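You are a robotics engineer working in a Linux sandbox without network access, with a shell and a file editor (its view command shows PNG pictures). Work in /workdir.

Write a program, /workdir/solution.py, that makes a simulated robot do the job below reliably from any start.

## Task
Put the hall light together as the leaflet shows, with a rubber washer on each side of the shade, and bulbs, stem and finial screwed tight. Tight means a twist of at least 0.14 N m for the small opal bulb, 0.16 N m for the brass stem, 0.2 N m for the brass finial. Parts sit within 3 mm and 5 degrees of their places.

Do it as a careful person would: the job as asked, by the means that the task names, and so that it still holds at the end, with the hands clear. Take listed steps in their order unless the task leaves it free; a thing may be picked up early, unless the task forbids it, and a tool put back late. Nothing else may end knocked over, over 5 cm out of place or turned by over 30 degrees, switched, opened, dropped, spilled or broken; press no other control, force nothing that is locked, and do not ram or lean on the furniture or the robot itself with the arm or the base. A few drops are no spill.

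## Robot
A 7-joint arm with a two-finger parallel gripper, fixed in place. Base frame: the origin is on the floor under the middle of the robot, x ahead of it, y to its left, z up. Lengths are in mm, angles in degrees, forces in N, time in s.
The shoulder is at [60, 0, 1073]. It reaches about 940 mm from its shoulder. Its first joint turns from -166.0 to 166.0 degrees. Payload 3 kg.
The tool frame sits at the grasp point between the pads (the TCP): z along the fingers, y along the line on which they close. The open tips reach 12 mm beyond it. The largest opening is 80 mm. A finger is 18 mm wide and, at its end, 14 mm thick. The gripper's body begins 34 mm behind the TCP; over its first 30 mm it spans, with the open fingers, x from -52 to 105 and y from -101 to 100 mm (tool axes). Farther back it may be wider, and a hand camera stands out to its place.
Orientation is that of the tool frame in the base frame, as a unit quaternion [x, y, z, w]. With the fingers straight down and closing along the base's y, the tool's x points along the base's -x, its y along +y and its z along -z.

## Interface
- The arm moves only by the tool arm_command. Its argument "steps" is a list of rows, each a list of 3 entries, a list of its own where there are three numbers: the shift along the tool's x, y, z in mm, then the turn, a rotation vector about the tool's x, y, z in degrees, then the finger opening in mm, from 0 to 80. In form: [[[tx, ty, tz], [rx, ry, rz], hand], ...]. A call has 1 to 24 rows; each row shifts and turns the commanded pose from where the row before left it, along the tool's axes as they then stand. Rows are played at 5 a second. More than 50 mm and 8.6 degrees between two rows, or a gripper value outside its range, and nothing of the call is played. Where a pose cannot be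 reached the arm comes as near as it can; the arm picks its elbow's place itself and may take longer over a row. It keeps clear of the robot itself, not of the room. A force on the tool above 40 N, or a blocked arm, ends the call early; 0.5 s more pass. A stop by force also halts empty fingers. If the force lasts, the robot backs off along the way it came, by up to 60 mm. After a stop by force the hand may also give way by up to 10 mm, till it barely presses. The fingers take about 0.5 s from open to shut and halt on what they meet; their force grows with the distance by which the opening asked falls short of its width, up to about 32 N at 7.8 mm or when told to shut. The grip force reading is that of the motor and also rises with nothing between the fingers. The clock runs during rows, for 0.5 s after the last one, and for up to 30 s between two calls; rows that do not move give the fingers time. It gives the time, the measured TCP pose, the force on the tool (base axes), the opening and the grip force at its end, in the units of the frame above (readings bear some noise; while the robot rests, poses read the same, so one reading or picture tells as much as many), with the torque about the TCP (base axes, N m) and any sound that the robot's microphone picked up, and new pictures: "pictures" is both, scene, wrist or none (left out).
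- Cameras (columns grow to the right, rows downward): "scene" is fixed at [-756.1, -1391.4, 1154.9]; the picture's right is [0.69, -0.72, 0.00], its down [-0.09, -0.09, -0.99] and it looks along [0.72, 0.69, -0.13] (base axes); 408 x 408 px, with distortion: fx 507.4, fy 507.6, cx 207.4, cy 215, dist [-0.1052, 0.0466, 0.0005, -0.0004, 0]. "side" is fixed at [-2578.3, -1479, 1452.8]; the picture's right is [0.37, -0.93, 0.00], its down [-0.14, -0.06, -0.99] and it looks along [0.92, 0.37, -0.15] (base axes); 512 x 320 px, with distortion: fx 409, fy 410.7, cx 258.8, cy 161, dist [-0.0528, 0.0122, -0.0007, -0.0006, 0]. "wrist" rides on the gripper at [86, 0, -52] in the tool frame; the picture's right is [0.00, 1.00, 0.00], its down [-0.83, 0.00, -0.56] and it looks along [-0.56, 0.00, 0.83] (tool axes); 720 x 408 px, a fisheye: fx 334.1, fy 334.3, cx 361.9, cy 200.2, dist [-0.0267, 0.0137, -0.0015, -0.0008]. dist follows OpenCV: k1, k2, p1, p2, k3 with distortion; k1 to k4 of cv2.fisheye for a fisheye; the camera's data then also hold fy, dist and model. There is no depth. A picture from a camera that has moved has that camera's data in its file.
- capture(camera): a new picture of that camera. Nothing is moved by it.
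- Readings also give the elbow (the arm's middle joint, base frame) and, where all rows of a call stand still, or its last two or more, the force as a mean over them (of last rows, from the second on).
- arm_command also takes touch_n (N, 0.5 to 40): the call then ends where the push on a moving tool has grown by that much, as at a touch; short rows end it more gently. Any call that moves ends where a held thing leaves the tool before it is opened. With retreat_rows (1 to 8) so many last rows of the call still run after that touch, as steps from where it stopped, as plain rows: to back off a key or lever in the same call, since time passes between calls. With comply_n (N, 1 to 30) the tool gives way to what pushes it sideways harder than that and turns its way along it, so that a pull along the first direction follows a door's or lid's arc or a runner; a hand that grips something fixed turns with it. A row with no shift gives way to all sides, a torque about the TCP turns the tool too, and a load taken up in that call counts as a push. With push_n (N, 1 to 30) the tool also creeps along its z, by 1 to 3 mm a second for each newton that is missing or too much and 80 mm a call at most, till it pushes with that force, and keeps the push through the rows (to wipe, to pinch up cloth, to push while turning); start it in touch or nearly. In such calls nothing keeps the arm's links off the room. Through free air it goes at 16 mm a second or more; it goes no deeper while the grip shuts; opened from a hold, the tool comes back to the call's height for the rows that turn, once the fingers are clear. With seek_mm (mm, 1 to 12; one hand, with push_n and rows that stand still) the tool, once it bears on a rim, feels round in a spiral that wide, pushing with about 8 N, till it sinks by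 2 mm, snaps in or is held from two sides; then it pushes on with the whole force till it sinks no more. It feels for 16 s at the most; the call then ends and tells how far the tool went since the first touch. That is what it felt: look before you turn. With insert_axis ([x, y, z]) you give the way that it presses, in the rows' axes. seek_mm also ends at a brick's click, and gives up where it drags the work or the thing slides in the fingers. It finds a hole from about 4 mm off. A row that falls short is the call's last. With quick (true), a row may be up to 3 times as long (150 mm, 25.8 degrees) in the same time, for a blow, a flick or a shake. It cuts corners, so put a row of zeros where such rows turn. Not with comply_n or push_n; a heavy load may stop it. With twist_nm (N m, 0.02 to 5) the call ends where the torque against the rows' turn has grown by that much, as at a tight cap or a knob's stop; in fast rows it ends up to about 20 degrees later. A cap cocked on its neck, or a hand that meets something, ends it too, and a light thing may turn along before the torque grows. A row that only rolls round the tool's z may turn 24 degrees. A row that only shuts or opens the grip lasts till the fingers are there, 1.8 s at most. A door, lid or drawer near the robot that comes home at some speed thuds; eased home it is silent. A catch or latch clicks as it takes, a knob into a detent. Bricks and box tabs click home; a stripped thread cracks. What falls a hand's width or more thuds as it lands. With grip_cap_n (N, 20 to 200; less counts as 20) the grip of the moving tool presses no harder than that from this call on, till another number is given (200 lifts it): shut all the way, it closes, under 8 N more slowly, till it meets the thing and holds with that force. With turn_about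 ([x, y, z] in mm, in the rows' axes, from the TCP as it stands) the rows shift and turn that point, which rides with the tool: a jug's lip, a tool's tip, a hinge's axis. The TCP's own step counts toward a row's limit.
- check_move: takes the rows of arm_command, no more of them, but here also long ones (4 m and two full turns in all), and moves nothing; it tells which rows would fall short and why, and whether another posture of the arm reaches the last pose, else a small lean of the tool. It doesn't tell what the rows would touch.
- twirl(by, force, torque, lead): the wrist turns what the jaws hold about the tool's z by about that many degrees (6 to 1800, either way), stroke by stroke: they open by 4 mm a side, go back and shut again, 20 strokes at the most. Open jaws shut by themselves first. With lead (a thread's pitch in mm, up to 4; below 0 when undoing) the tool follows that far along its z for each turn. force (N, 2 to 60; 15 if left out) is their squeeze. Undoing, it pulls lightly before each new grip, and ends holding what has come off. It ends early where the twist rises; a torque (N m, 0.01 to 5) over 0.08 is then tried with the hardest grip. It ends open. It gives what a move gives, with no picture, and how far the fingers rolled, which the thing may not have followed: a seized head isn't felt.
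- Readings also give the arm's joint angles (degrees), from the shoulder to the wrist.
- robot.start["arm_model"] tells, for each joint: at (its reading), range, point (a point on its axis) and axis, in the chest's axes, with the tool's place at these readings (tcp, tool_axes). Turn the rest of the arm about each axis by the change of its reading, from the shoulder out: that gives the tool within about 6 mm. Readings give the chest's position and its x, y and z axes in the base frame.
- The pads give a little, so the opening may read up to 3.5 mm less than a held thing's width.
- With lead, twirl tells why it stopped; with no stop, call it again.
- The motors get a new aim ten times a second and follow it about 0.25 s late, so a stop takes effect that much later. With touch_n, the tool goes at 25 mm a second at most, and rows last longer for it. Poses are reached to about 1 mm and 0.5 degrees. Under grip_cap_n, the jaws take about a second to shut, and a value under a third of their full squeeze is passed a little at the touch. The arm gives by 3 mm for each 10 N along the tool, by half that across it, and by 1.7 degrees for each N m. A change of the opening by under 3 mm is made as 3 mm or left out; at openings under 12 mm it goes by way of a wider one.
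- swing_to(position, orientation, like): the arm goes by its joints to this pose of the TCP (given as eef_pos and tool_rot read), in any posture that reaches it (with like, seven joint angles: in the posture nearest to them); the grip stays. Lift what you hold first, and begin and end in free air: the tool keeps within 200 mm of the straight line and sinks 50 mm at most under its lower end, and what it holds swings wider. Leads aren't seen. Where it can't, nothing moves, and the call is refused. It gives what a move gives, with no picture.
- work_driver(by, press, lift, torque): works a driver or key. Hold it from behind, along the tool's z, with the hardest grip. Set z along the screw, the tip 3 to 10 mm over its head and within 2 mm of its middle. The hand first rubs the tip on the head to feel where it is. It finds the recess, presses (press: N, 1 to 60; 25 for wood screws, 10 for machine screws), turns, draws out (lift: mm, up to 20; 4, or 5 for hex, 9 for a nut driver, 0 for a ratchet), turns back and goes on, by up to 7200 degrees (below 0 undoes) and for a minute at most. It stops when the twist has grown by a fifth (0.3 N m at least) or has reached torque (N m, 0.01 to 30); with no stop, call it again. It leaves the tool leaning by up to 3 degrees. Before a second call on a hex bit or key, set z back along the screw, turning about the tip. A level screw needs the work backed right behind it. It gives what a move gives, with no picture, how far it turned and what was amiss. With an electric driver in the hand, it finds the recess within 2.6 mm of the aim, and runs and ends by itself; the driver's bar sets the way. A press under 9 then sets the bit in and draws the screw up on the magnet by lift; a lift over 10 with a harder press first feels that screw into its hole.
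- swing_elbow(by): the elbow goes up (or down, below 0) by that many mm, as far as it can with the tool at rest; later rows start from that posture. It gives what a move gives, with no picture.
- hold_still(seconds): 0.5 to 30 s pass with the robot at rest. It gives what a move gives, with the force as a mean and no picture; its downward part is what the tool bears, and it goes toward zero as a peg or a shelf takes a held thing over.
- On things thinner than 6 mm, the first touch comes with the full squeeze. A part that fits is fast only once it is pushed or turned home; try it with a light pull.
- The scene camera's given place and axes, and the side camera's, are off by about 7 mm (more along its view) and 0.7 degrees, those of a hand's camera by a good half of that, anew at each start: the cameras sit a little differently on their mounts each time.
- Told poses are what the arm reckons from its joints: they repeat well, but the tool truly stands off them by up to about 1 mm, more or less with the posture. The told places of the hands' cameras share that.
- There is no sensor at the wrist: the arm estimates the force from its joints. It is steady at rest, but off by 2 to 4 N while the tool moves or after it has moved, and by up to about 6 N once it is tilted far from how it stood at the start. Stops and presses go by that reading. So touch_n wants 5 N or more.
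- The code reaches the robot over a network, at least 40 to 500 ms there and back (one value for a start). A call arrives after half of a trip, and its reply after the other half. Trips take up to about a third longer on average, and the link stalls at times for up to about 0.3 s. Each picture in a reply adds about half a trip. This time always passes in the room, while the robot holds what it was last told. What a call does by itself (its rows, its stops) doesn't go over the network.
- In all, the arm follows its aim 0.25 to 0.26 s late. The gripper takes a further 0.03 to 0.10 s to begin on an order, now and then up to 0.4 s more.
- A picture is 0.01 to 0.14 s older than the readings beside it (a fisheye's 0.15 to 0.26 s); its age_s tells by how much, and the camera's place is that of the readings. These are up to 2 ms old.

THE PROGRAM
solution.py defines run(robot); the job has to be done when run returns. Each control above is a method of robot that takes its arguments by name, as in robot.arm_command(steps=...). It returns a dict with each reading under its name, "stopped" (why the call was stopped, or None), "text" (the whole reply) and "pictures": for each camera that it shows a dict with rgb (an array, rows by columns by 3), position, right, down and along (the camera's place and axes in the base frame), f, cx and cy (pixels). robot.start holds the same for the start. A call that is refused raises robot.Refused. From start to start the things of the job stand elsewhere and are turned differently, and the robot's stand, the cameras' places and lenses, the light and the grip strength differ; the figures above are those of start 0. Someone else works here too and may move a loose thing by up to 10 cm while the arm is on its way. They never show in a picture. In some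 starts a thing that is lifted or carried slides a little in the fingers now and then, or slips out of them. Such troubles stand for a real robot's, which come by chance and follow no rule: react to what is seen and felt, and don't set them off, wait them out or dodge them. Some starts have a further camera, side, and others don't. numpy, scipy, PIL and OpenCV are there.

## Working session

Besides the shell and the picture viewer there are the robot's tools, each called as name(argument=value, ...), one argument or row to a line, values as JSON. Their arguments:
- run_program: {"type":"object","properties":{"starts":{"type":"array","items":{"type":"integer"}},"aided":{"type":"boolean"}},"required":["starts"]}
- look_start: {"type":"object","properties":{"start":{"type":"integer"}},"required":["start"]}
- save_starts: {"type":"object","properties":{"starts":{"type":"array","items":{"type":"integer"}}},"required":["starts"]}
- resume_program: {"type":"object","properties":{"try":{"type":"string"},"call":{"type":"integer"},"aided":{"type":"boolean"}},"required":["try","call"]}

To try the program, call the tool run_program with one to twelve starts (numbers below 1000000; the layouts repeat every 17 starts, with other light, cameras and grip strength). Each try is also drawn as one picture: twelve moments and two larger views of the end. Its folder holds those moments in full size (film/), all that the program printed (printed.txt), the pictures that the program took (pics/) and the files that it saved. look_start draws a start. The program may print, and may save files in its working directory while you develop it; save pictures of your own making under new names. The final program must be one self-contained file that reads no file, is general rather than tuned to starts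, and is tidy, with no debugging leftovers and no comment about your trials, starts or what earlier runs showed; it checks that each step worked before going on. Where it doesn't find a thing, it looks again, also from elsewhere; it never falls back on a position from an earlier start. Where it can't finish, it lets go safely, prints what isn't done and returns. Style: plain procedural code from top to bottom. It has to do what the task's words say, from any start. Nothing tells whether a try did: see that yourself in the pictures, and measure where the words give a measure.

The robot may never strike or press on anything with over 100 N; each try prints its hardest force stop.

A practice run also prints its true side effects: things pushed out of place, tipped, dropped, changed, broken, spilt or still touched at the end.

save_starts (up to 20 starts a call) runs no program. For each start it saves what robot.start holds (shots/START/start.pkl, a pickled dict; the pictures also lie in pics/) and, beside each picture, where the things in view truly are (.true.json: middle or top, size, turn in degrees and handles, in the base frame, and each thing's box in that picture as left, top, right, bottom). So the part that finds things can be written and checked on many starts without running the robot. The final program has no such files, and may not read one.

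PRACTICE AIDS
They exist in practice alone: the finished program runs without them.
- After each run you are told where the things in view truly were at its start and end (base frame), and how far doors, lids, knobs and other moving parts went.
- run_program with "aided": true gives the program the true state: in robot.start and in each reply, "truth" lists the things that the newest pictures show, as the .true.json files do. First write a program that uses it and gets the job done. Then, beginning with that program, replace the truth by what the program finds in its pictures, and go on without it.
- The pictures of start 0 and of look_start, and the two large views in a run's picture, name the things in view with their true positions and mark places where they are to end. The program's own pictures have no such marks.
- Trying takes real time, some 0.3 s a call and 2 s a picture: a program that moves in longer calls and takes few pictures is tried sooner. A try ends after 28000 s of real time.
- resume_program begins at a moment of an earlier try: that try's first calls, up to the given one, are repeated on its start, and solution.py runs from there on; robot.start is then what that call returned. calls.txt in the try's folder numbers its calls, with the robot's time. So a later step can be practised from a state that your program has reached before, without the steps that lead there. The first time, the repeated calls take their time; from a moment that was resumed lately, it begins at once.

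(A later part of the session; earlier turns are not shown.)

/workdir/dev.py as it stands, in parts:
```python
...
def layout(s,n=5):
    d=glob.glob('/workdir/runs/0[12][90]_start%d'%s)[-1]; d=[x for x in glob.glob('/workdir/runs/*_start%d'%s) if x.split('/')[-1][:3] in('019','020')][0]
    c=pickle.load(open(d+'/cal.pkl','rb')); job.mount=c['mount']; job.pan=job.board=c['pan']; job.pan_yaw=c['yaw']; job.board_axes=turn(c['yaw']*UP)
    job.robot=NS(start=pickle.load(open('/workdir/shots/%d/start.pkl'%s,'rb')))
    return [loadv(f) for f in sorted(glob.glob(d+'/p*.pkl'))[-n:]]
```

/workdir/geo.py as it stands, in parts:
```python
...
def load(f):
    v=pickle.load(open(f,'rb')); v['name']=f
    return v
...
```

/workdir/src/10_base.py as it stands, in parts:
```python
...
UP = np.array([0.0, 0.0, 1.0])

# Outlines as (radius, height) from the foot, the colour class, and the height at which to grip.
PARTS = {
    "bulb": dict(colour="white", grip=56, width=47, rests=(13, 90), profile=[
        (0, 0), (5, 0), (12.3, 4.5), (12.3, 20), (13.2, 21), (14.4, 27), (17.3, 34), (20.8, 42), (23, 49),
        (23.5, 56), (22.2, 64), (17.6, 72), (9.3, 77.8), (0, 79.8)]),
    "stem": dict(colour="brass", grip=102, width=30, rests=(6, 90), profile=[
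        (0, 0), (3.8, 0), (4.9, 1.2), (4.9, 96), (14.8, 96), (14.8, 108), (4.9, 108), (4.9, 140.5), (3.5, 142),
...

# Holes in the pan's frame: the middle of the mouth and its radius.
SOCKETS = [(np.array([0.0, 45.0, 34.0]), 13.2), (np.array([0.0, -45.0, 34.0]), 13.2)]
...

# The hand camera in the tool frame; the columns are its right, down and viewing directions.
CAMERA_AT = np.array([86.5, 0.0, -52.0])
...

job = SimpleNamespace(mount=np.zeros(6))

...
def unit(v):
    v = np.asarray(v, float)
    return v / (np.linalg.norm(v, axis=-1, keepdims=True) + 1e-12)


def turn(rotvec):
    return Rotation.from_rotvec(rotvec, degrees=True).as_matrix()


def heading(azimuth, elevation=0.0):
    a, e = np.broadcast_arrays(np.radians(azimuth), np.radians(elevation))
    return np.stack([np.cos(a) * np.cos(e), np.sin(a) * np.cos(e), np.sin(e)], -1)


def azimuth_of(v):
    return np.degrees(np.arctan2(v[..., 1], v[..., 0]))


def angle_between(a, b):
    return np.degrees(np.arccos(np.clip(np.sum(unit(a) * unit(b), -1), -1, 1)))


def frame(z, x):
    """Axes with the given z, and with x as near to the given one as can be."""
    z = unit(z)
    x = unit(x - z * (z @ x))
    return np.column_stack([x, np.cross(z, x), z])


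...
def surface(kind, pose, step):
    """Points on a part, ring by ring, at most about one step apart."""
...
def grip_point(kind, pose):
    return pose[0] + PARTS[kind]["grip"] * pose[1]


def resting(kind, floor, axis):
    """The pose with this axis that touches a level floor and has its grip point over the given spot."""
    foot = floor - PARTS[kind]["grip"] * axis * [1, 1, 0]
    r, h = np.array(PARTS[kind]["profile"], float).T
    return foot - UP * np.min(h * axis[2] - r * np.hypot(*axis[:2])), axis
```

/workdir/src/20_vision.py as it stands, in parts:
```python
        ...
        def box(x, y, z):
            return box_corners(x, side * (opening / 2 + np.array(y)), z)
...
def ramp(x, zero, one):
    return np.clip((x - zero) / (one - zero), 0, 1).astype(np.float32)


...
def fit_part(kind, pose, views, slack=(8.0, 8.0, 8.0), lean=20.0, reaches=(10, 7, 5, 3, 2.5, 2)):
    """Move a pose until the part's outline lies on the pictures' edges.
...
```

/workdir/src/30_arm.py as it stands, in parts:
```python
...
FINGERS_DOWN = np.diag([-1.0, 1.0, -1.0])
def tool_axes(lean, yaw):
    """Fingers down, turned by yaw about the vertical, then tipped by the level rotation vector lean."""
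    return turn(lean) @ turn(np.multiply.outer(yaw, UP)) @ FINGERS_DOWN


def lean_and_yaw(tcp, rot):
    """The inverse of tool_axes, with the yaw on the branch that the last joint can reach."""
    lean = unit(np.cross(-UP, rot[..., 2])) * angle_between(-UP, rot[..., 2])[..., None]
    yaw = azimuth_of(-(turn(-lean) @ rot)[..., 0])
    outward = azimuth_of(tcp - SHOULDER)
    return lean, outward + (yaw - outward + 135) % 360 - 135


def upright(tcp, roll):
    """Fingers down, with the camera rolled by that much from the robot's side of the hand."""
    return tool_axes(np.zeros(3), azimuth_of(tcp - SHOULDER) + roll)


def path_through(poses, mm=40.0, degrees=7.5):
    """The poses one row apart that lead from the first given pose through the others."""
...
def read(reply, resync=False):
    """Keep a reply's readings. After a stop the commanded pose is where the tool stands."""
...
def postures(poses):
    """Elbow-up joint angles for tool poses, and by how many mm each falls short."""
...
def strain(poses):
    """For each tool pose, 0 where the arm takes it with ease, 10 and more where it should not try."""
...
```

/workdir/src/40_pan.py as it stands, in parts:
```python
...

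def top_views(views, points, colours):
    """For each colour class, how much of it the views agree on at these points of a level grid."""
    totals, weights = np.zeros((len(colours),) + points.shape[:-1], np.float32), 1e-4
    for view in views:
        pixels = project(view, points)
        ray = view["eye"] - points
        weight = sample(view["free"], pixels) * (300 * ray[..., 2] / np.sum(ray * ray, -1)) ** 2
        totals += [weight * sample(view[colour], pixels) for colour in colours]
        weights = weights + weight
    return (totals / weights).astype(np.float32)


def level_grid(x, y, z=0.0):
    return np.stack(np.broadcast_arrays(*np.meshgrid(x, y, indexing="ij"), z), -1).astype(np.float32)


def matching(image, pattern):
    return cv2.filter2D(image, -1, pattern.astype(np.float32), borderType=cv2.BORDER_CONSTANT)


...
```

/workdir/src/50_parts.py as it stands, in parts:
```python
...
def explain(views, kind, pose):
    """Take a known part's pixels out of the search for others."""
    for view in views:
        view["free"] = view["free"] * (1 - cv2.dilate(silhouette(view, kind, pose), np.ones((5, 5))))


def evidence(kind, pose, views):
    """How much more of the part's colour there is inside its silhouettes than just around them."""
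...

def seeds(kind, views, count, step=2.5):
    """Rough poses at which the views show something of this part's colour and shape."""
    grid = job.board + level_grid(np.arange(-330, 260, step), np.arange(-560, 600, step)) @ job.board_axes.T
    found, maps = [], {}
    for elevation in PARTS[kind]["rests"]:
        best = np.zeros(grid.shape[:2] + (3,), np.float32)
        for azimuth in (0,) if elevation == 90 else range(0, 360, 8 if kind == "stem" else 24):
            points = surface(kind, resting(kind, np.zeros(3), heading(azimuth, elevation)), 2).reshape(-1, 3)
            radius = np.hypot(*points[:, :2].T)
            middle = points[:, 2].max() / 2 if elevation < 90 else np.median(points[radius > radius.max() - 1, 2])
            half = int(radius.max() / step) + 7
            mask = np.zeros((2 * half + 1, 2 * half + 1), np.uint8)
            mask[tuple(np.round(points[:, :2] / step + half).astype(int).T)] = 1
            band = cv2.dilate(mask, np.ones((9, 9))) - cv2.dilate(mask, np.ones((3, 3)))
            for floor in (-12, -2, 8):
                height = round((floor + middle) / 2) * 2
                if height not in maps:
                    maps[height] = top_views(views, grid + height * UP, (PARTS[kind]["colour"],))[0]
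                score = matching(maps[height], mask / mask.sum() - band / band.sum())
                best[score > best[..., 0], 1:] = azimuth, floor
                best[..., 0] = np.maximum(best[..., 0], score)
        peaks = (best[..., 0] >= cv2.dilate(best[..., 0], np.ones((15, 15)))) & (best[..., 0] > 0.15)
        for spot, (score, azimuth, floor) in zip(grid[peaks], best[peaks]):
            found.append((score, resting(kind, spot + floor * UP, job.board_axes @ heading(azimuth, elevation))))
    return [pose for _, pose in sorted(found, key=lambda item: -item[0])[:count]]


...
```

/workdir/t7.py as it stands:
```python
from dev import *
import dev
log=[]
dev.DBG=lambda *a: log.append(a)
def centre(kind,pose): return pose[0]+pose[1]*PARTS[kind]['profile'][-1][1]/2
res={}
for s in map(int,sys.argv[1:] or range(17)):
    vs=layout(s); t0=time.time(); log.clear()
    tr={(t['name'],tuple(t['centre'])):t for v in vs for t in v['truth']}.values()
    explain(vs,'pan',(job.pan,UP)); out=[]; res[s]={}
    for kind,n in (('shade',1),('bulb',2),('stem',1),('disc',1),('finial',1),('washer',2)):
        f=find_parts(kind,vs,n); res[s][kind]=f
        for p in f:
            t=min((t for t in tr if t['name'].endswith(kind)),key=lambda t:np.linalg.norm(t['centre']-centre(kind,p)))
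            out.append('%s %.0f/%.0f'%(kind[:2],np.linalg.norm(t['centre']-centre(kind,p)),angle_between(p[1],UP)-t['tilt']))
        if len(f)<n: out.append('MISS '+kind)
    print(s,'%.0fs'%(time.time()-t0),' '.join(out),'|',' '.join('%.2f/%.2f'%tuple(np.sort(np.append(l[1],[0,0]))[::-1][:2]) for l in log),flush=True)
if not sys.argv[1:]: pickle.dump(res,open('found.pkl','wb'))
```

View /workdir/v/a.png

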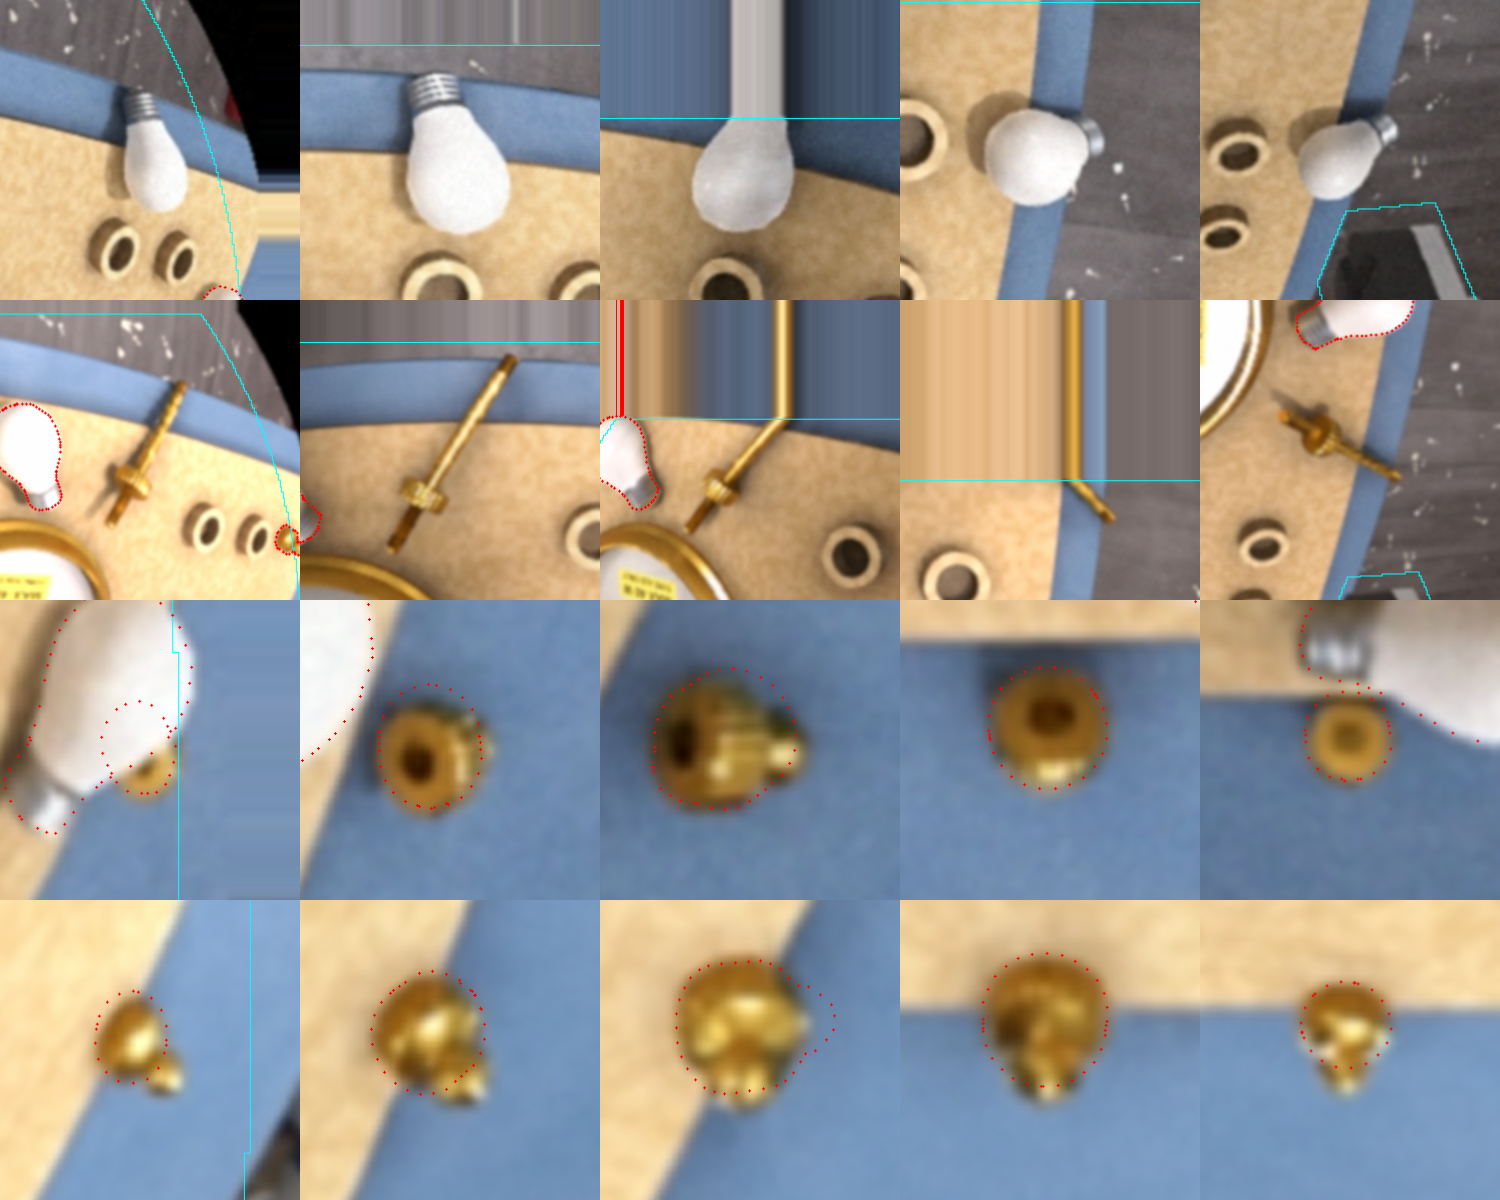

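```bash
cd /workdir && python3 - <<'EOF'
s=open('src/50_parts.py').read()
a=s.index('def seeds(')
s=s[:a]+'''def on_board(points):
    return (points - job.board) @ job.board_axes


def floor_under(points):
    """The height of the board, or of the bench beside it."""
    a, b, _ = np.moveaxis(on_board(points), -1, 0)
    return job.board[2] - BOARD_THICKNESS * ((a < BOARD_SPAN[0][0]) | (a > BOARD_SPAN[0][1]) | (abs(b) > BOARD_SPAN[1][1]))


def rating(kind, fit, views):
    """How well a fitted pose is borne out by the pictures, and by having something to rest on."""
    points = surface(kind, fit[0], 6)
    gap = np.min(points[..., 2] - floor_under(points))
    excess = max(-gap - 2, gap - (10 if kind in ("washer", "disc") else 4), 0)
    return fit[1] * evidence(kind, fit[0], views) * (0.5 + 0.5 * np.exp(-(excess / 5) ** 2))


def seeds(kind, views, count, step=2.5):
    """Rough poses at which the views show something of this part's colour and shape."""
    grid = job.board + level_grid(np.arange(-330, 260, step), np.arange(-560, 600, step)) @ job.board_axes.T
    poses, scores, maps = [], [], {}
    for elevation in PARTS[kind]["rests"]:
        for azimuth in (0,) if elevation == 90 else range(0, 360, 9 if kind == "stem" else 30):
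            points = surface(kind, resting(kind, np.zeros(3), heading(azimuth, elevation)), 2).reshape(-1, 3)
            radius = np.hypot(*points[:, :2].T)
            middle = points[:, 2].max() / 2 if elevation < 90 else np.median(points[radius > radius.max() - 1, 2])
            half = int(radius.max() / step) + 7
            mask = np.zeros((2 * half + 1, 2 * half + 1), np.uint8)
            mask[tuple(np.round(points[:, :2] / step + half).astype(int).T)] = 1
            band = cv2.dilate(mask, np.ones((9, 9))) - cv2.dilate(mask, np.ones((3, 3)))
            for floor in (-12, -2, 8):
                height = round((floor + middle) / 2) * 2
                if height not in maps:
                    maps[height] = top_views(views, grid + height * UP, (PARTS[kind]["colour"],))[0]
                score = matching(maps[height], mask / mask.sum() - band / band.sum())
                peaks = (score >= cv2.dilate(score, np.ones((15, 15)))) & (score > max(0.12, 0.4 * score.max()))
                axis = job.board_axes @ heading(azimuth, elevation)
                poses += [(spot + floor * UP, axis) for spot in grid[peaks]]
                scores += list(score[peaks])
    chosen = []
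    for spot, axis in (poses[i] for i in np.argsort(scores)[::-1]):
        near = [other for place, other in chosen if np.linalg.norm(place - spot) < 0.6 * PARTS[kind]["profile"][-1][1] + 20]
        if len(near) < 5 and all(angle_between(axis, other) > 55 for other in near):
            chosen.append((spot, axis))
            if len(chosen) == count:
                break
    return [resting(kind, *seed) for seed in chosen]


def find_parts(kind, views, wanted):
    """Up to so many loose parts of one kind, the surest first."""
    lies = len(PARTS[kind]["rests"]) > 1
    fits = [fit_part(kind, seed, views, lean=12 if lies else 2, reaches=(8, 6, 4, 3, 2))
            for seed in seeds(kind, views, wanted * (12 if lies else 4))]
    found = []
    for _ in range(wanted):
        scores = [rating(kind, fit, views) for fit in fits]
        DBG(kind,np.array(scores),fits)
        if max(scores, default=0) > 0.25:
            found.append(fits.pop(np.argmax(scores))[0])
            explain(views, kind, found[-1])
    return found
'''
open('src/50_parts.py','w').write(s)
s=open('src/10_base.py').read()
s=s.replace('''# The hand camera in''','''# The board in the frame that the pan has at first: x away from the robot, y to the left.
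BOARD_SPAN = ((-200, 140), (-420, 420))
BOARD_THICKNESS = 12

# The hand camera in''')
open('src/10_base.py','w').write(s)
EOF
python3 t7.py
```

```text
0 5s sh 1/1 bu 2/1 bu 2/-2 st 1/-1 di 1/1 fi 1/1 wa 1/1 wa 1/1 | 0.80/0.05 0.81/0.71 0.71/0.23 0.80/0.16 0.78/0.27 0.65/0.32 0.72/0.68 0.68/0.36
1 5s MISS shade bu 1/1 bu 5/11 st 3/1 di 2/1 fi 3/1 wa 1/1 wa 1/1 | 0.06/0.05 0.87/0.71 0.71/0.42 0.65/0.21 0.80/0.29 0.72/0.50 0.72/0.69 0.69/0.29
2 5s sh 2/0 bu 1/0 bu 3/-1 st 1/-0 di 2/1 fi 2/3 wa 2/1 wa 1/1 | 0.84/0.08 0.79/0.69 0.69/0.38 0.75/0.23 0.80/0.79 0.81/0.45 0.72/0.72 0.69/0.45
3 5s sh 1/0 bu 2/1 bu 2/1 st 0/-0 di 1/1 fi 4/5 wa 1/1 wa 1/1 | 0.90/0.04 0.79/0.65 0.65/0.27 0.95/0.27 0.77/0.24 0.51/0.39 0.73/0.70 0.70/0.42
4 5s sh 2/1 bu 1/1 bu 1/1 st 1/0 di 1/1 fi 1/3 wa 1/1 wa 1/1 | 0.96/0.04 0.91/0.85 0.85/0.28 0.79/0.24 0.80/0.30 0.82/0.44 0.76/0.73 0.73/0.37
5 5s sh 1/0 bu 2/-2 bu 0/0 st 1/-0 di 1/1 fi 2/3 wa 1/1 wa 1/1 | 0.89/0.05 0.81/0.81 0.81/0.26 0.79/0.44 0.75/0.13 0.89/0.46 0.74/0.72 0.72/0.09
6 5s sh 1/0 bu 1/1 bu 2/-1 st 1/0 di 1/1 fi 1/2 wa 1/1 wa 1/1 | 0.90/0.04 0.91/0.70 0.70/0.53 0.76/0.26 0.77/0.26 0.84/0.40 0.75/0.73 0.73/0.32
7 5s sh 2/0 bu 1/1 bu 1/1 st 2/0 di 1/1 fi 1/1 wa 1/1 wa 665/-18 | 0.80/0.07 0.87/0.78 0.78/0.21 0.87/0.39 0.78/0.28 0.86/0.51 0.71/0.46 0.46/0.45
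8 5s sh 2/0 bu 1/1 bu 4/7 st 2/-0 di 1/1 fi 1/2 wa 1/1 wa 1/1 | 0.85/0.04 0.82/0.82 0.82/0.23 0.66/0.30 0.76/0.28 0.80/0.44 0.72/0.68 0.68/0.37
9 5s sh 1/0 bu 2/2 bu 1/1 st 1/0 di 1/1 fi 1/3 wa 1/1 wa 1/1 | 0.80/0.05 0.88/0.84 0.84/0.32 0.73/0.24 0.76/0.31 0.76/0.35 0.70/0.68 0.68/0.68
10 5s sh 1/0 bu 2/1 bu 1/-1 st 3/-1 di 1/1 fi 1/4 wa 1/0 wa 1/1 | 0.95/0.03 0.82/0.74 0.74/0.23 0.74/0.16 0.78/0.14 0.73/0.43 0.72/0.69 0.69/0.10
11 5s sh 3/1 bu 3/-0 bu 4/7 st 1/-0 di 1/1 fi 2/5 wa 2/1 wa 2/1 | 0.89/0.07 0.81/0.74 0.74/0.26 0.72/0.27 0.77/0.10 0.48/0.33 0.71/0.69 0.69/0.69
12 5s sh 2/1 bu 6/12 bu 1/1 st 2/-1 di 2/1 fi 2/2 wa 2/1 wa 2/1 | 0.82/0.05 0.81/0.80 0.80/0.27 0.62/0.39 0.76/0.22 0.85/0.44 0.67/0.63 0.63/0.20
13 5s sh 1/0 bu 2/2 bu 1/2 st 2/0 di 2/1 fi 1/4 wa 2/1 wa 2/1 | 0.79/0.03 0.88/0.84 0.84/0.28 0.80/0.28 0.75/0.24 0.76/0.36 0.72/0.68 0.68/0.67
14 5s sh 2/1 bu 3/4 bu 1/1 st 1/-0 di 1/1 fi 2/2 wa 1/1 wa 1/1 | 0.84/0.05 0.75/0.68 0.68/0.18 0.41/0.18 0.76/0.27 0.57/0.43 0.72/0.71 0.71/0.35
15 5s sh 1/0 bu 1/1 bu 2/1 st 1/-0 di 1/1 fi 1/1 wa 1/1 wa 1/1 | 0.82/0.04 0.88/0.84 0.84/0.26 0.68/0.21 0.77/0.28 0.84/0.48 0.76/0.73 0.73/0.52
16 5s sh 1/0 bu 2/0 bu 1/2 st 2/0 di 2/1 fi 13/109 wa 2/1 wa 2/1 | 0.87/0.05 0.90/0.84 0.84/0.42 0.73/0.23 0.75/0.11 0.32/0.26 0.71/0.69 0.69/0.11
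```

```bash
cd /workdir && python3 - <<'EOF'
s=open('src/10_base.py').read()
a=s.index('# Outlines as'); b=s.index('# Holes in the pan')
s=s[:a]+'''# colour: its class in pictures. grip, width: the height at which it is gripped, and its width there.
# depths: how far beyond the TCP that point may be held. rests: the slopes of its axis at rest.
# profile: its outline as (radius, height) from the foot.
PARTS = {
    "shade": dict(colour="white", grip=112, width=52, depths=(7,), rests=(90,), profile=[
        (0, 0), (94.7, 0), (94.7, 48), (80, 54), (80, 90), (54, 95), (54, 103), (26, 106), (26, 118), (0, 118)]),
    "bulb": dict(colour="white", grip=56, width=47, depths=(1,), rests=(13, 90), profile=[
        (0, 0), (5, 0), (12.3, 4.5), (12.3, 20), (13.2, 21), (14.4, 27), (17.3, 34), (20.8, 42), (23, 49),
        (23.5, 56), (22.2, 64), (17.6, 72), (9.3, 77.8), (0, 79.8)]),
    "stem": dict(colour="brass", grip=102, width=30, depths=(3, 6, 9), rests=(6, 90), profile=[
        (0, 0), (3.8, 0), (4.9, 1.2), (4.9, 96), (14.8, 96), (14.8, 108), (4.9, 108), (4.9, 140.5), (3.5, 142),
        (0, 142)]),
    "disc": dict(colour="brass", grip=3.5, width=44, depths=(6, 8, 10), rests=(90,), profile=[
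        (0, 0), (21.8, 0), (21.8, 7), (15, 9.7), (6, 11), (0, 11)]),
    "finial": dict(colour="brass", grip=6, width=27, depths=(4, 7.5, 10), rests=(90, -21), profile=[
        (0, 0), (13.3, 0), (13.3, 12), (9, 15.5), (5, 18), (5, 21), (7.3, 25), (4.8, 29.5), (0, 32)]),
    "washer": dict(colour="black", grip=2, width=32, depths=(7, 9, 10.8), rests=(90,), profile=[
        (0, 0), (15.9, 0), (15.9, 4), (0, 4)]),
    "pan": dict(colour="brass", grip=10, profile=[
        (0, 0), (114.3, 0), (115.6, 3), (115.6, 7.5), (112, 14), (104, 22.7), (0, 22.7)]),
}

# The leaflet's steps. seat: where the foot ends, in the pan's frame. mouth: the foot's height where the
# part meets its hole or the stem. For screwed parts, thread is (mm screwed in, pitch, N m to tighten to).
STEPS = [
    dict(name="left bulb", kind="bulb", seat=(0, 45, 13.5), mouth=34, thread=(11, 3.6, 0.28)),
    dict(name="right bulb", kind="bulb", seat=(0, -45, 13.5), mouth=34, thread=(11, 3.6, 0.28)),
    dict(name="stem", kind="stem", seat=(0, 0, 10), mouth=22, thread=(4, 1.0, 0.3)),
    dict(name="lower washer", kind="washer", seat=(0, 0, 118), mouth=152, thread=None),
    dict(name="shade", kind="shade", seat=(0, 0, 8), mouth=38, thread=None),
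    dict(name="upper washer", kind="washer", seat=(0, 0, 126), mouth=152, thread=None),
    dict(name="trim disc", kind="disc", seat=(0, 0, 130), mouth=152, thread=None),
    dict(name="finial", kind="finial", seat=(0, 0, 141), mouth=152, thread=(5, 1.0, 0.35)),
]

'''+s[b:]
s=s.replace('''BOARD_THICKNESS = 12
''','''BOARD_THICKNESS = 12

# Upright cylinders as (x, y, radius, height): the board's rings, tube and pegs, and what stands in the pan.
BOARD_POSTS = [(-130, 190, 21, 16), (-130, 275, 21, 16), (70, 185, 12, 35), (70, 275, 12, 8), (70, 275, 4, 26),
               (-30, 190, 8, 8), (-30, 190, 4, 20), (-30, 260, 8, 8), (-30, 260, 4, 20)]
PAN_POSTS = [(0, 0, 116, 12), (0, 0, 110, 23), (0, 0, 99, 5), (0, 45, 19, 34), (0, -45, 19, 34), (0, 0, 10, 22)]
''')
s=s.replace('job = SimpleNamespace(mount=np.zeros(6))','''# Boxes around the hand as (x, y, z) spans in the tool frame; the fingers' y counts from the pad's face.
HAND_BOXES = [((-24, 24), (-104, 104), (-60, -32)), ((-33, 33), (-104, 104), (-105, -60)),
              ((-54, -28), (-19, 19), (-84, -40)), ((25, 85), (-14, 14), (-102, -66)),
              ((76, 106), (-17, 17), (-88, -44)), ((106, 121), (-17, 17), (-88, -54)),
              ((-60, 60), (-60, 60), (-260, -105))]
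FINGER_BOXES = [((-9, 9), (0, 14), (-8, 12)), ((-10, 10), (2, 22), (-18, -8)), ((-11, 11), (8, 32), (-40, -18))]

job = SimpleNamespace(mount=np.zeros(6), fitted=[], loose=[], held=None)''')
s=s.replace('''def frame(z, x):''','''def turn_onto(a, b):
    """The least rotation that takes direction a to direction b."""
    return turn(unit(np.cross(a, b)) * angle_between(a, b)[..., None])


def frame(z, x):''')
open('src/10_base.py','w').write(s)
s=open('src/40_pan.py').read()
s=s.replace('''def top_views(''','''def on_pan(spot):
    return job.pan + turn(job.pan_yaw * UP) @ spot


def top_views(''',1)
open('src/40_pan.py','w').write(s)
EOF
cat > src/60_plan.py <<'EOF'


# ---------------------------------------------------------------- planning

MAP_CORNER, MAP_STEP = np.array([-420.0, -720.0]), 2.0
MARGINS, MARGIN_COSTS = (2, 5, 9, 16), np.array([100, 3, 1.2, 0.5])
PLAY = 11


def map_obstacles():
    """Heights of all that stands on the bench, grown sideways by each of the margins."""
    flat = level_grid(np.arange(MAP_CORNER[0], 580, MAP_STEP), np.arange(MAP_CORNER[1], 720, MAP_STEP))
    grid = job.board + flat @ job.board_axes.T
    height = floor_under(grid) - job.board[2]
    leaflet = np.minimum(1.7 * (flat[..., 0] - BOARD_SPAN[0][1]), 270)
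    height = np.where((leaflet > 0) & (abs(flat[..., 1]) < 310), leaflet, height)
    for x, y, radius, top in BOARD_POSTS:
        height = np.where(np.hypot(flat[..., 0] - x, flat[..., 1] - y) < radius, top, height)
    for x, y, radius, top in PAN_POSTS:
        height = np.where(np.linalg.norm((grid - on_pan([x, y, 0]))[..., :2], axis=2) < radius, top, height)
    for kind, pose in job.loose + fitted_parts():
        points = on_board(surface(kind, pose, 1.3).reshape(-1, 3))
        cells = np.clip(np.round((points[:, :2] - MAP_CORNER) / MAP_STEP), 0, np.array(height.shape) - 1)
        np.maximum.at(height, tuple(cells.astype(int).T), points[:, 2])
    discs = [np.linalg.norm(level_grid(*[np.arange(-8, 9) * MAP_STEP] * 2), axis=2) <= margin for margin in MARGINS]
    job.heights = np.dstack([cv2.dilate(height.astype(np.float32), disc.astype(np.uint8)) for disc in discs])


def fitted_parts():
    return [(step["kind"], (on_pan(step["seat"]), UP)) for step in job.fitted]


def box_points(box, step):
    spans = [np.linspace(low, high, int((high - low) / step) + 2) for low, high in box]
    points = np.stack(np.meshgrid(*spans), -1).reshape(-1, 3)
    return points[(points[..., None] == np.array(box)).any((1, 2))]


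def hand_points(opening):
    finger = np.vstack([box_points(box, 5) for box in FINGER_BOXES]) + [0, opening / 2, 0]
    return np.vstack([finger, finger * [1, -1, 1]] + [box_points(box, 14 if box[2][1] > -100 else 30) for box in HAND_BOXES])


def headroom(poses, points):
    """For each tool pose and each margin, the least height of these tool points over the obstacles."""
    tcp, rot = (np.array(column) for column in zip(*poses))
    local = points.astype(np.float32) @ (job.board_axes.T @ rot).transpose(0, 2, 1).astype(np.float32)
    local += on_board(tcp)[:, None]
    cells = np.clip((local[..., :2] - MAP_CORNER) / MAP_STEP + 0.5, 0, np.array(job.heights.shape[:2]) - 1).astype(int)
    return np.min(local[..., 2:] - job.heights[cells[..., 0], cells[..., 1]], axis=1)


def awkwardness(poses, opening):
    """What speaks against coming down from above to these poses: the arm's strain and the lack of room."""
    cost = np.maximum(strain(poses), strain([(tcp + 60 * UP, rot) for tcp, rot in poses]))
    easy = np.flatnonzero(cost < 12)
    for part in np.array_split(easy, len(easy) // 400 + 1) if len(easy) else ():
        cost[part] += (headroom([poses[i] for i in part], hand_points(opening)) < 0.6) @ MARGIN_COSTS
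    return cost


def grasps(kind, pose):
    """Tool poses that grip the part, with what each costs by itself."""
    part, axis, middle = PARTS[kind], pose[1], grip_point(kind, pose)
    banks = (0,) if axis[2] > 0.9 else (-20, -10, 0, 10, 20)
    yaw, pitch, bank = (a.ravel() for a in np.meshgrid(np.arange(0, 360, 10.0), np.arange(-45, 51, 5.0), banks))
    rot = tool_axes(np.zeros(3), yaw) @ turn(np.outer(pitch, [0, 1, 0])) @ turn(np.outer(bank, [1, 0, 0]))
    skew = 90 - angle_between(rot[..., 1], axis)
    rot = turn(unit(np.cross(axis, rot[..., 1])) * np.clip(skew, -5, 5)[:, None]) @ rot
    skew = np.maximum(np.abs(skew) - 5, 0)
    top = (part["profile"][-1][1] - part["grip"]) * (axis @ rot)
    poses, costs = [], []
    for rank, depth in enumerate(part["depths"]):
        clear = (top[:, 2] + depth > -31.5) | (np.abs(top[:, 0]) > 30)
        keep = clear & (skew <= (30 if kind == "bulb" and axis[2] < 0.9 else 0))
        poses += [(middle - depth * axes[:, 2], axes) for axes in rot[keep]]
        costs += list((0.4 * rank + 0.08 * skew + 0.05 * np.abs(bank) + (pitch / 45) ** 2)[keep])
    return poses, np.array(costs)


def in_tool(hand, pose):
    return (pose[0] - hand[0]) @ hand[1], pose[1] @ hand[1]


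def in_room(hand, local):
    return hand[0] + hand[1] @ local[0], hand[1] @ local[1]


def attitudes(local, elevation, step=10):
    """Tool axes, all the way round the vertical, that give the held part's axis this slope."""
    axis = FINGERS_DOWN @ local[1]
    tip = turn_onto(axis, heading(azimuth_of(axis), elevation))
    return turn(np.outer(np.arange(0, 360, step), UP)) @ tip @ FINGERS_DOWN


def plan_seating(step, local):
    """The best tool axes with which to bring the held part to its place, and their cost."""
    foot = on_pan([*step["seat"][:2], step["mouth"] - 8])
    poses = [(foot - rot @ local[0], rot) for rot in attitudes(local, 90)]
    cost = awkwardness(poses, PARTS[step["kind"]]["width"] + PLAY) + (angle_between(poses[0][1][:, 2], -UP) / 55) ** 2
    cost = cost + 0.1 * np.minimum(np.roll(cost, 1) + np.roll(cost, -1), 10)
    return poses[cost.argmin()][1], cost.min()


def plan_grasp(step, pose, stay=None):
    """The tool pose for picking the part up, and whether it can go to its place in that grip.

    Tool axes near those in stay are preferred.
    """
    kind = step["kind"]
    poses, costs = grasps(kind, pose)
    costs = costs + awkwardness(poses, PARTS[kind]["width"] + PLAY)
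    if stay is not None:
        costs += ramp(Rotation.from_matrix(stay.T @ np.array([rot for _, rot in poses])).magnitude(), 0, 0.4)
    if costs.min() > 14:
        raise RuntimeError(f"there is no way to grip the {kind} where it is")
    totals, seating = np.full(len(costs), np.inf), {}
    for i in np.argsort(costs):
        if costs[i] < min(totals.min(), costs.min() + 6):
            local = in_tool(poses[i], pose)
            grip = tuple(np.round(local[1] * 14))
            if grip not in seating:
                seating[grip] = plan_seating(step, local)[1]
            totals[i] = costs[i] + seating[grip]
    direct = totals.min() < costs.min() + 6
    DBG('plan',costs.min(),totals.min(),len(seating))
    return poses[np.argmin(totals if direct else costs)], direct


def plan_laying(kind, local):
    """A tool pose that lays the held part on a free spot, from where it is easy to take again."""
    spots = job.board + level_grid(np.arange(-160, 101, 26), np.arange(-360, 361, 30)).reshape(-1, 3) @ job.board_axes.T
    slopes = {90: 0, 70: 0.5, 55: 2, -21: 5} if kind == "finial" else {PARTS[kind]["rests"][0]: 0}
    solid = surface(kind, local, 10).reshape(-1, 3)
    hands, retakes, costs = [], [], []
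    for slope, cost in slopes.items():
        for rot in attitudes(local, slope, 20):
            axis = rot @ local[1]
            offset = resting(kind, np.zeros(3), axis)[0] - rot @ local[0]
            poses = [(spot + offset, rot) for spot in spots]
            inside = np.all(floor_under((spots + offset)[:, None] + 1.2 * solid @ rot.T) == job.board[2], axis=1)
            retake = frame(heading(azimuth_of(-axis), -52), -axis * [1, 1, 0]) if slope < 45 else None
            for i in np.flatnonzero(inside & (headroom(poses, solid)[:, -1] > -1)):
                middle = spots[i] + offset + rot @ grip_point(kind, local)
                hands.append((poses[i][0] + 5 * UP, rot))
                retakes.append((middle + 7 * UP, upright(middle, 45) if retake is None else retake))
                costs.append(cost + np.linalg.norm(middle - job.tcp) / 600 + abs(on_board(middle)[0] + 60) / 200)
    if not hands:
        raise RuntimeError(f"there is no free spot for the {kind}")
    opening = PARTS[kind]["width"] + PLAY
    costs = costs + awkwardness(hands, opening) + awkwardness(retakes, opening)
    DBG('lay',costs.min(),len(hands))
    tcp, rot = hands[costs.argmin()]
    return tcp - 5 * UP, rot


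def plan_route(goal):
    """The lowest way to the goal that goes up, over everything in between, and down again."""
    points = hand_points(job.opening)
    if job.held:
        points = np.vstack([points, surface(*job.held, 8).reshape(-1, 3)])
    best, route = np.inf, None
    for lift in range(30, 331, 20):
        ends = [(np.append(tcp[:2], max(tcp[2], job.board[2] + lift)), rot) for tcp, rot in (job.aim, goal)]
        halfway = (ends[0][0] + ends[1][0]) / 2
        level = tool_axes(np.zeros(3), np.mean([lean_and_yaw(*end)[1] for end in ends]))
        for extra, way in enumerate((ends, [ends[0], (halfway, level), ends[1]])):
            path = [way[0]] + path_through(way, 15, 6)
            room = headroom(path, points)
            ramp_in = np.minimum(np.arange(len(path)), np.arange(len(path))[::-1]) < 1
            short = np.maximum(14 - room[:, -1], 0)[~ramp_in].max(initial=0)
            cost = short + 0.5 * extra + lift / 100 + 0.3 * strain(path).max()
            if cost < best:
                best, route = cost, way
        if best < lift / 100 + 1:
            break
    return route + [goal]
EOF
python3 - <<'EOF'
s=open('/workdir/src/50_parts.py').read()
s=s.replace('''    grid = job.board + level_grid(np.arange(-330, 260, step), np.arange(-560, 600, step)) @ job.board_axes.T
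''','''    flat = level_grid(np.arange(-330, 260, step), np.arange(-560, 600, step))
    grid = job.board + flat @ job.board_axes.T
    on_bench = flat[..., 0] > BOARD_SPAN[0][0] - (0 if kind == "shade" else 70)
''')
s=s.replace('''band / band.sum())
''','''band / band.sum()) * on_bench
''')
s=s.replace('''    fits = [fit_part(kind, seed, views, lean=12 if lies else 2, reaches=(8, 6, 4, 3, 2))''','''    reaches = (20, 14, 9, 6, 4, 2) if kind == "shade" else (8, 6, 4, 3, 2)
    fits = [fit_part(kind, seed, views, lean=12 if lies else 2, reaches=reaches)''')
open('/workdir/src/50_parts.py','w').write(s)
EOF
python3 t7.py | cut -c1-90 | grep -c MISS; cat > t9.py <<'EOF'
from dev import *
import dev
log=[]
dev.DBG=lambda *a: log.append(a)
res=pickle.load(open('found.pkl','rb'))
def desc(h):
    l,y=lean_and_yaw(*h); return 't%2.0f J%s'%(np.linalg.norm(l),postures([h])[0][0][3:].round().astype(int).tolist())
for s in map(int,sys.argv[1:] or range(17)):
    layout(s,1); job.loose=[(k,p) for k in res[s] for p in res[s][k]]; job.fitted=[]; t0=time.time(); out=[]
    for step in STEPS:
        kind=step['kind']
        c=[t for t in job.loose if t[0]==kind]
        if not c: out.append(kind+' none'); continue
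        th=min(c,key=lambda t:np.linalg.norm(t[1][0]-job.pan)); job.loose=[t for t in job.loose if t is not th]; map_obstacles(); pose=th[1]
        for k in range(3):
            log.clear()
            try: hand,direct=plan_grasp(step,pose)
            except RuntimeError as e: out.append('%s FAIL'%kind); break
            l=log[-1]; local=in_tool(hand,pose); job.tcp=hand[0]
            if direct:
                r,cs=plan_seating(step,local)
                out.append('%s %.1f+%.1f t%.0f/%.0f'%(kind[:2],l[2]-cs,cs,angle_between(hand[1][:,2],-UP),angle_between(r[:,2],-UP))); break
            h=plan_laying(kind,local); pose=in_room(h,local)
            out.append('%s %.1f t%.0f LAY(%d,%d e%d c%.1f)'%(kind[:2],l[1],angle_between(hand[1][:,2],-UP),*on_board(grip_point(kind,pose))[:2],90-angle_between(pose[1],UP),log[-1][1]))
            if pose[1][2]>.7: pose=resting(kind,np.append(grip_point(kind,pose)[:2],job.board[2]),UP)
        job.fitted.append(step)
    print(s,'%.0fs'%(time.time()-t0),'; '.join(out),flush=True)
EOF
python3 t9.py
```

```text
1
0 13s bu 0.6+1.8 t15/67; bu 0.3+1.1 t25/52; st 2.7+3.0 t18/68; wa 0.5+0.0 t0/1; sh -0.0+0.0 t0/0; wa 0.5+0.0 t0/1; di -0.0+0.0 t0/1; fi 0.9+0.6 t1/1
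1 11s bu 0.0+1.5 t10/61; bu 2.2+3.0 t11/84; st 3.4+2.5 t26/70; wa 0.5+0.0 t0/0; shade none; wa 0.5+0.0 t0/0; di 0.0+0.0 t10/9; fi 1.0+0.7 t20/19
2 7s bu 1.6+1.4 t19/59; bulb FAIL; st 6.2+1.7 t22/64; wa 0.5+0.0 t1/1; sh -0.0+0.0 t0/0; wa 0.5+0.0 t5/5; di 3.3+0.8 t45/44; fi 0.4+0.6 t3/2
3 28s bu 0.3+0.5 t25/36; bu 0.6+0.7 t35/43; st 2.3 t20 LAY(-55,299 e5 c0.3); st 1.1+1.0 t35/49; wa 0.5+0.0 t0/1; sh -0.0+0.0 t0/0; wa 0.5+0.0 t0/1; di 0.0+0.0 t10/10; fi 0.0 t10 LAY(-56,359 e-20 c5.2); fi 0.0 t0 LAY(-56,359 e-21 c5.0); fi 0.0 t0 LAY(-56,359 e-20 c5.0)
4 13s bu 0.7+1.6 t17/64; bu 0.4+1.4 t20/58; st 1.1+1.4 t25/59; wa 0.5+0.0 t0/1; sh -0.0+0.0 t0/0; wa 0.5+0.0 t0/1; di 0.0+0.0 t1/0; fi 0.4+0.6 t2/2
5 6s bu 0.4+0.6 t30/39; bulb FAIL; st 0.3+1.1 t25/53; wa 0.5+0.0 t0/1; sh -0.0+0.0 t0/0; wa 0.5+0.0 t0/1; di 0.0+0.0 t1/0; fi 0.4+0.6 t2/2
6 11s bu 0.6+0.6 t35/39; bu 1.5 t45 LAY(-108,360 e13 c0.5); bu 0.6+0.7 t35/42; st 2.1+1.4 t27/59; wa 0.5+0.0 t1/1; sh -0.0+0.0 t0/0; wa 0.5+0.0 t0/1; di 0.2+0.2 t20/20; fi 0.4+0.6 t0/2
7 13s bu 0.6+2.8 t11/84; bu 0.8+1.1 t28/52; st 13.6 t46 LAY(-160,60 e6 c1.1); st 0.5+1.2 t30/54; wa 0.5+0.0 t1/0; sh 0.0+0.0 t0/0; wa 0.1+0.0 t10/10; di 0.0+0.0 t1/0; fi 0.4+0.6 t1/0
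8 6s bu 0.0+0.0 t5/6; bu 1.1+0.9 t33/47; st 13.1+2.6 t19/67; wa 0.5+0.0 t0/1; sh -0.0+0.0 t0/0; wa 0.5+0.0 t1/1; di 0.7+0.1 t20/19; fi 0.4+0.6 t10/8
9 8s bu 0.6+0.7 t35/43; bu 0.3+1.1 t25/54; st 1.5+2.5 t15/69; wa 0.5+0.0 t1/1; sh 0.0+0.0 t0/0; wa 0.5+0.0 t5/6; di 2.4+0.5 t35/34; fi 0.9+0.6 t2/3
10 15s bu 0.0+2.1 t5/73; bu 1.3+1.6 t17/63; st 3.2+1.5 t21/62; wa 0.5+0.0 t0/0; sh 0.0+0.0 t0/0; wa 0.5+0.0 t0/0; di 0.6+0.1 t15/14; fi 0.6+0.6 t15/11
11 6s bu 0.9+0.9 t30/47; bu 0.0+0.0 t5/5; st 12.7 t11 LAY(-82,150 e6 c0.9); st 0.4+1.2 t30/54; wa 0.5+0.0 t1/1; sh -0.0+0.0 t0/0; wa 0.5+0.0 t5/6; di 2.4+0.5 t35/34; fi 0.4+0.6 t5/2
12 14s bu 0.0+2.7 t5/83; bu 1.4 t41 LAY(-55,359 e12 c0.3); bu 0.6+0.7 t35/42; st 0.4+0.9 t30/47; wa 0.5+0.0 t1/1; sh 0.0+0.0 t0/0; wa 0.5+0.0 t1/1; di 0.2+0.1 t20/19; fi 0.4+0.6 t1/2
13 8s bu 0.6+0.6 t35/39; bu 0.8+1.3 t23/57; st 13.6 t50 LAY(-133,-120 e6 c1.0); st 0.6+1.0 t35/49; wa 0.5+0.0 t1/1; sh 0.0+0.0 t0/0; wa 0.5+0.0 t1/1; di 0.7+0.1 t20/19; fi 0.9+0.6 t1/4
14 8s bu 0.5+0.9 t30/48; bu -0.0+0.0 t4/2; st 0.9 t10 LAY(-56,360 e6 c0.6); st 1.0+1.0 t35/49; wa 0.5+0.0 t0/1; sh 0.0+0.0 t1/0; wa 0.5+0.0 t0/1; di 0.1+0.1 t15/15; fi 0.4+0.6 t1/1
15 6s bu 0.6+0.7 t35/43; bu 0.4+0.4 t30/33; st 3.3+2.3 t27/67; wa 0.5+0.0 t0/1; sh 0.0+0.0 t0/0; wa 0.5+0.0 t0/1; di 0.5+0.0 t10/10; fi 0.4+0.6 t1/1
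16 25s bu 0.6+0.7 t35/42; bu 0.6+0.8 t35/44; st 2.1+1.4 t27/58; wa 0.5+0.0 t1/1; sh 0.0+0.0 t0/0; wa 0.5+0.0 t1/1; di 0.2+0.2 t20/19; fi 1.1 t20 LAY(-55,360 e-20 c5.2); fi 0.0 t0 LAY(-55,359 e-21 c5.0); fi 0.0 t0 LAY(-55,359 e-20 c5.0)
```

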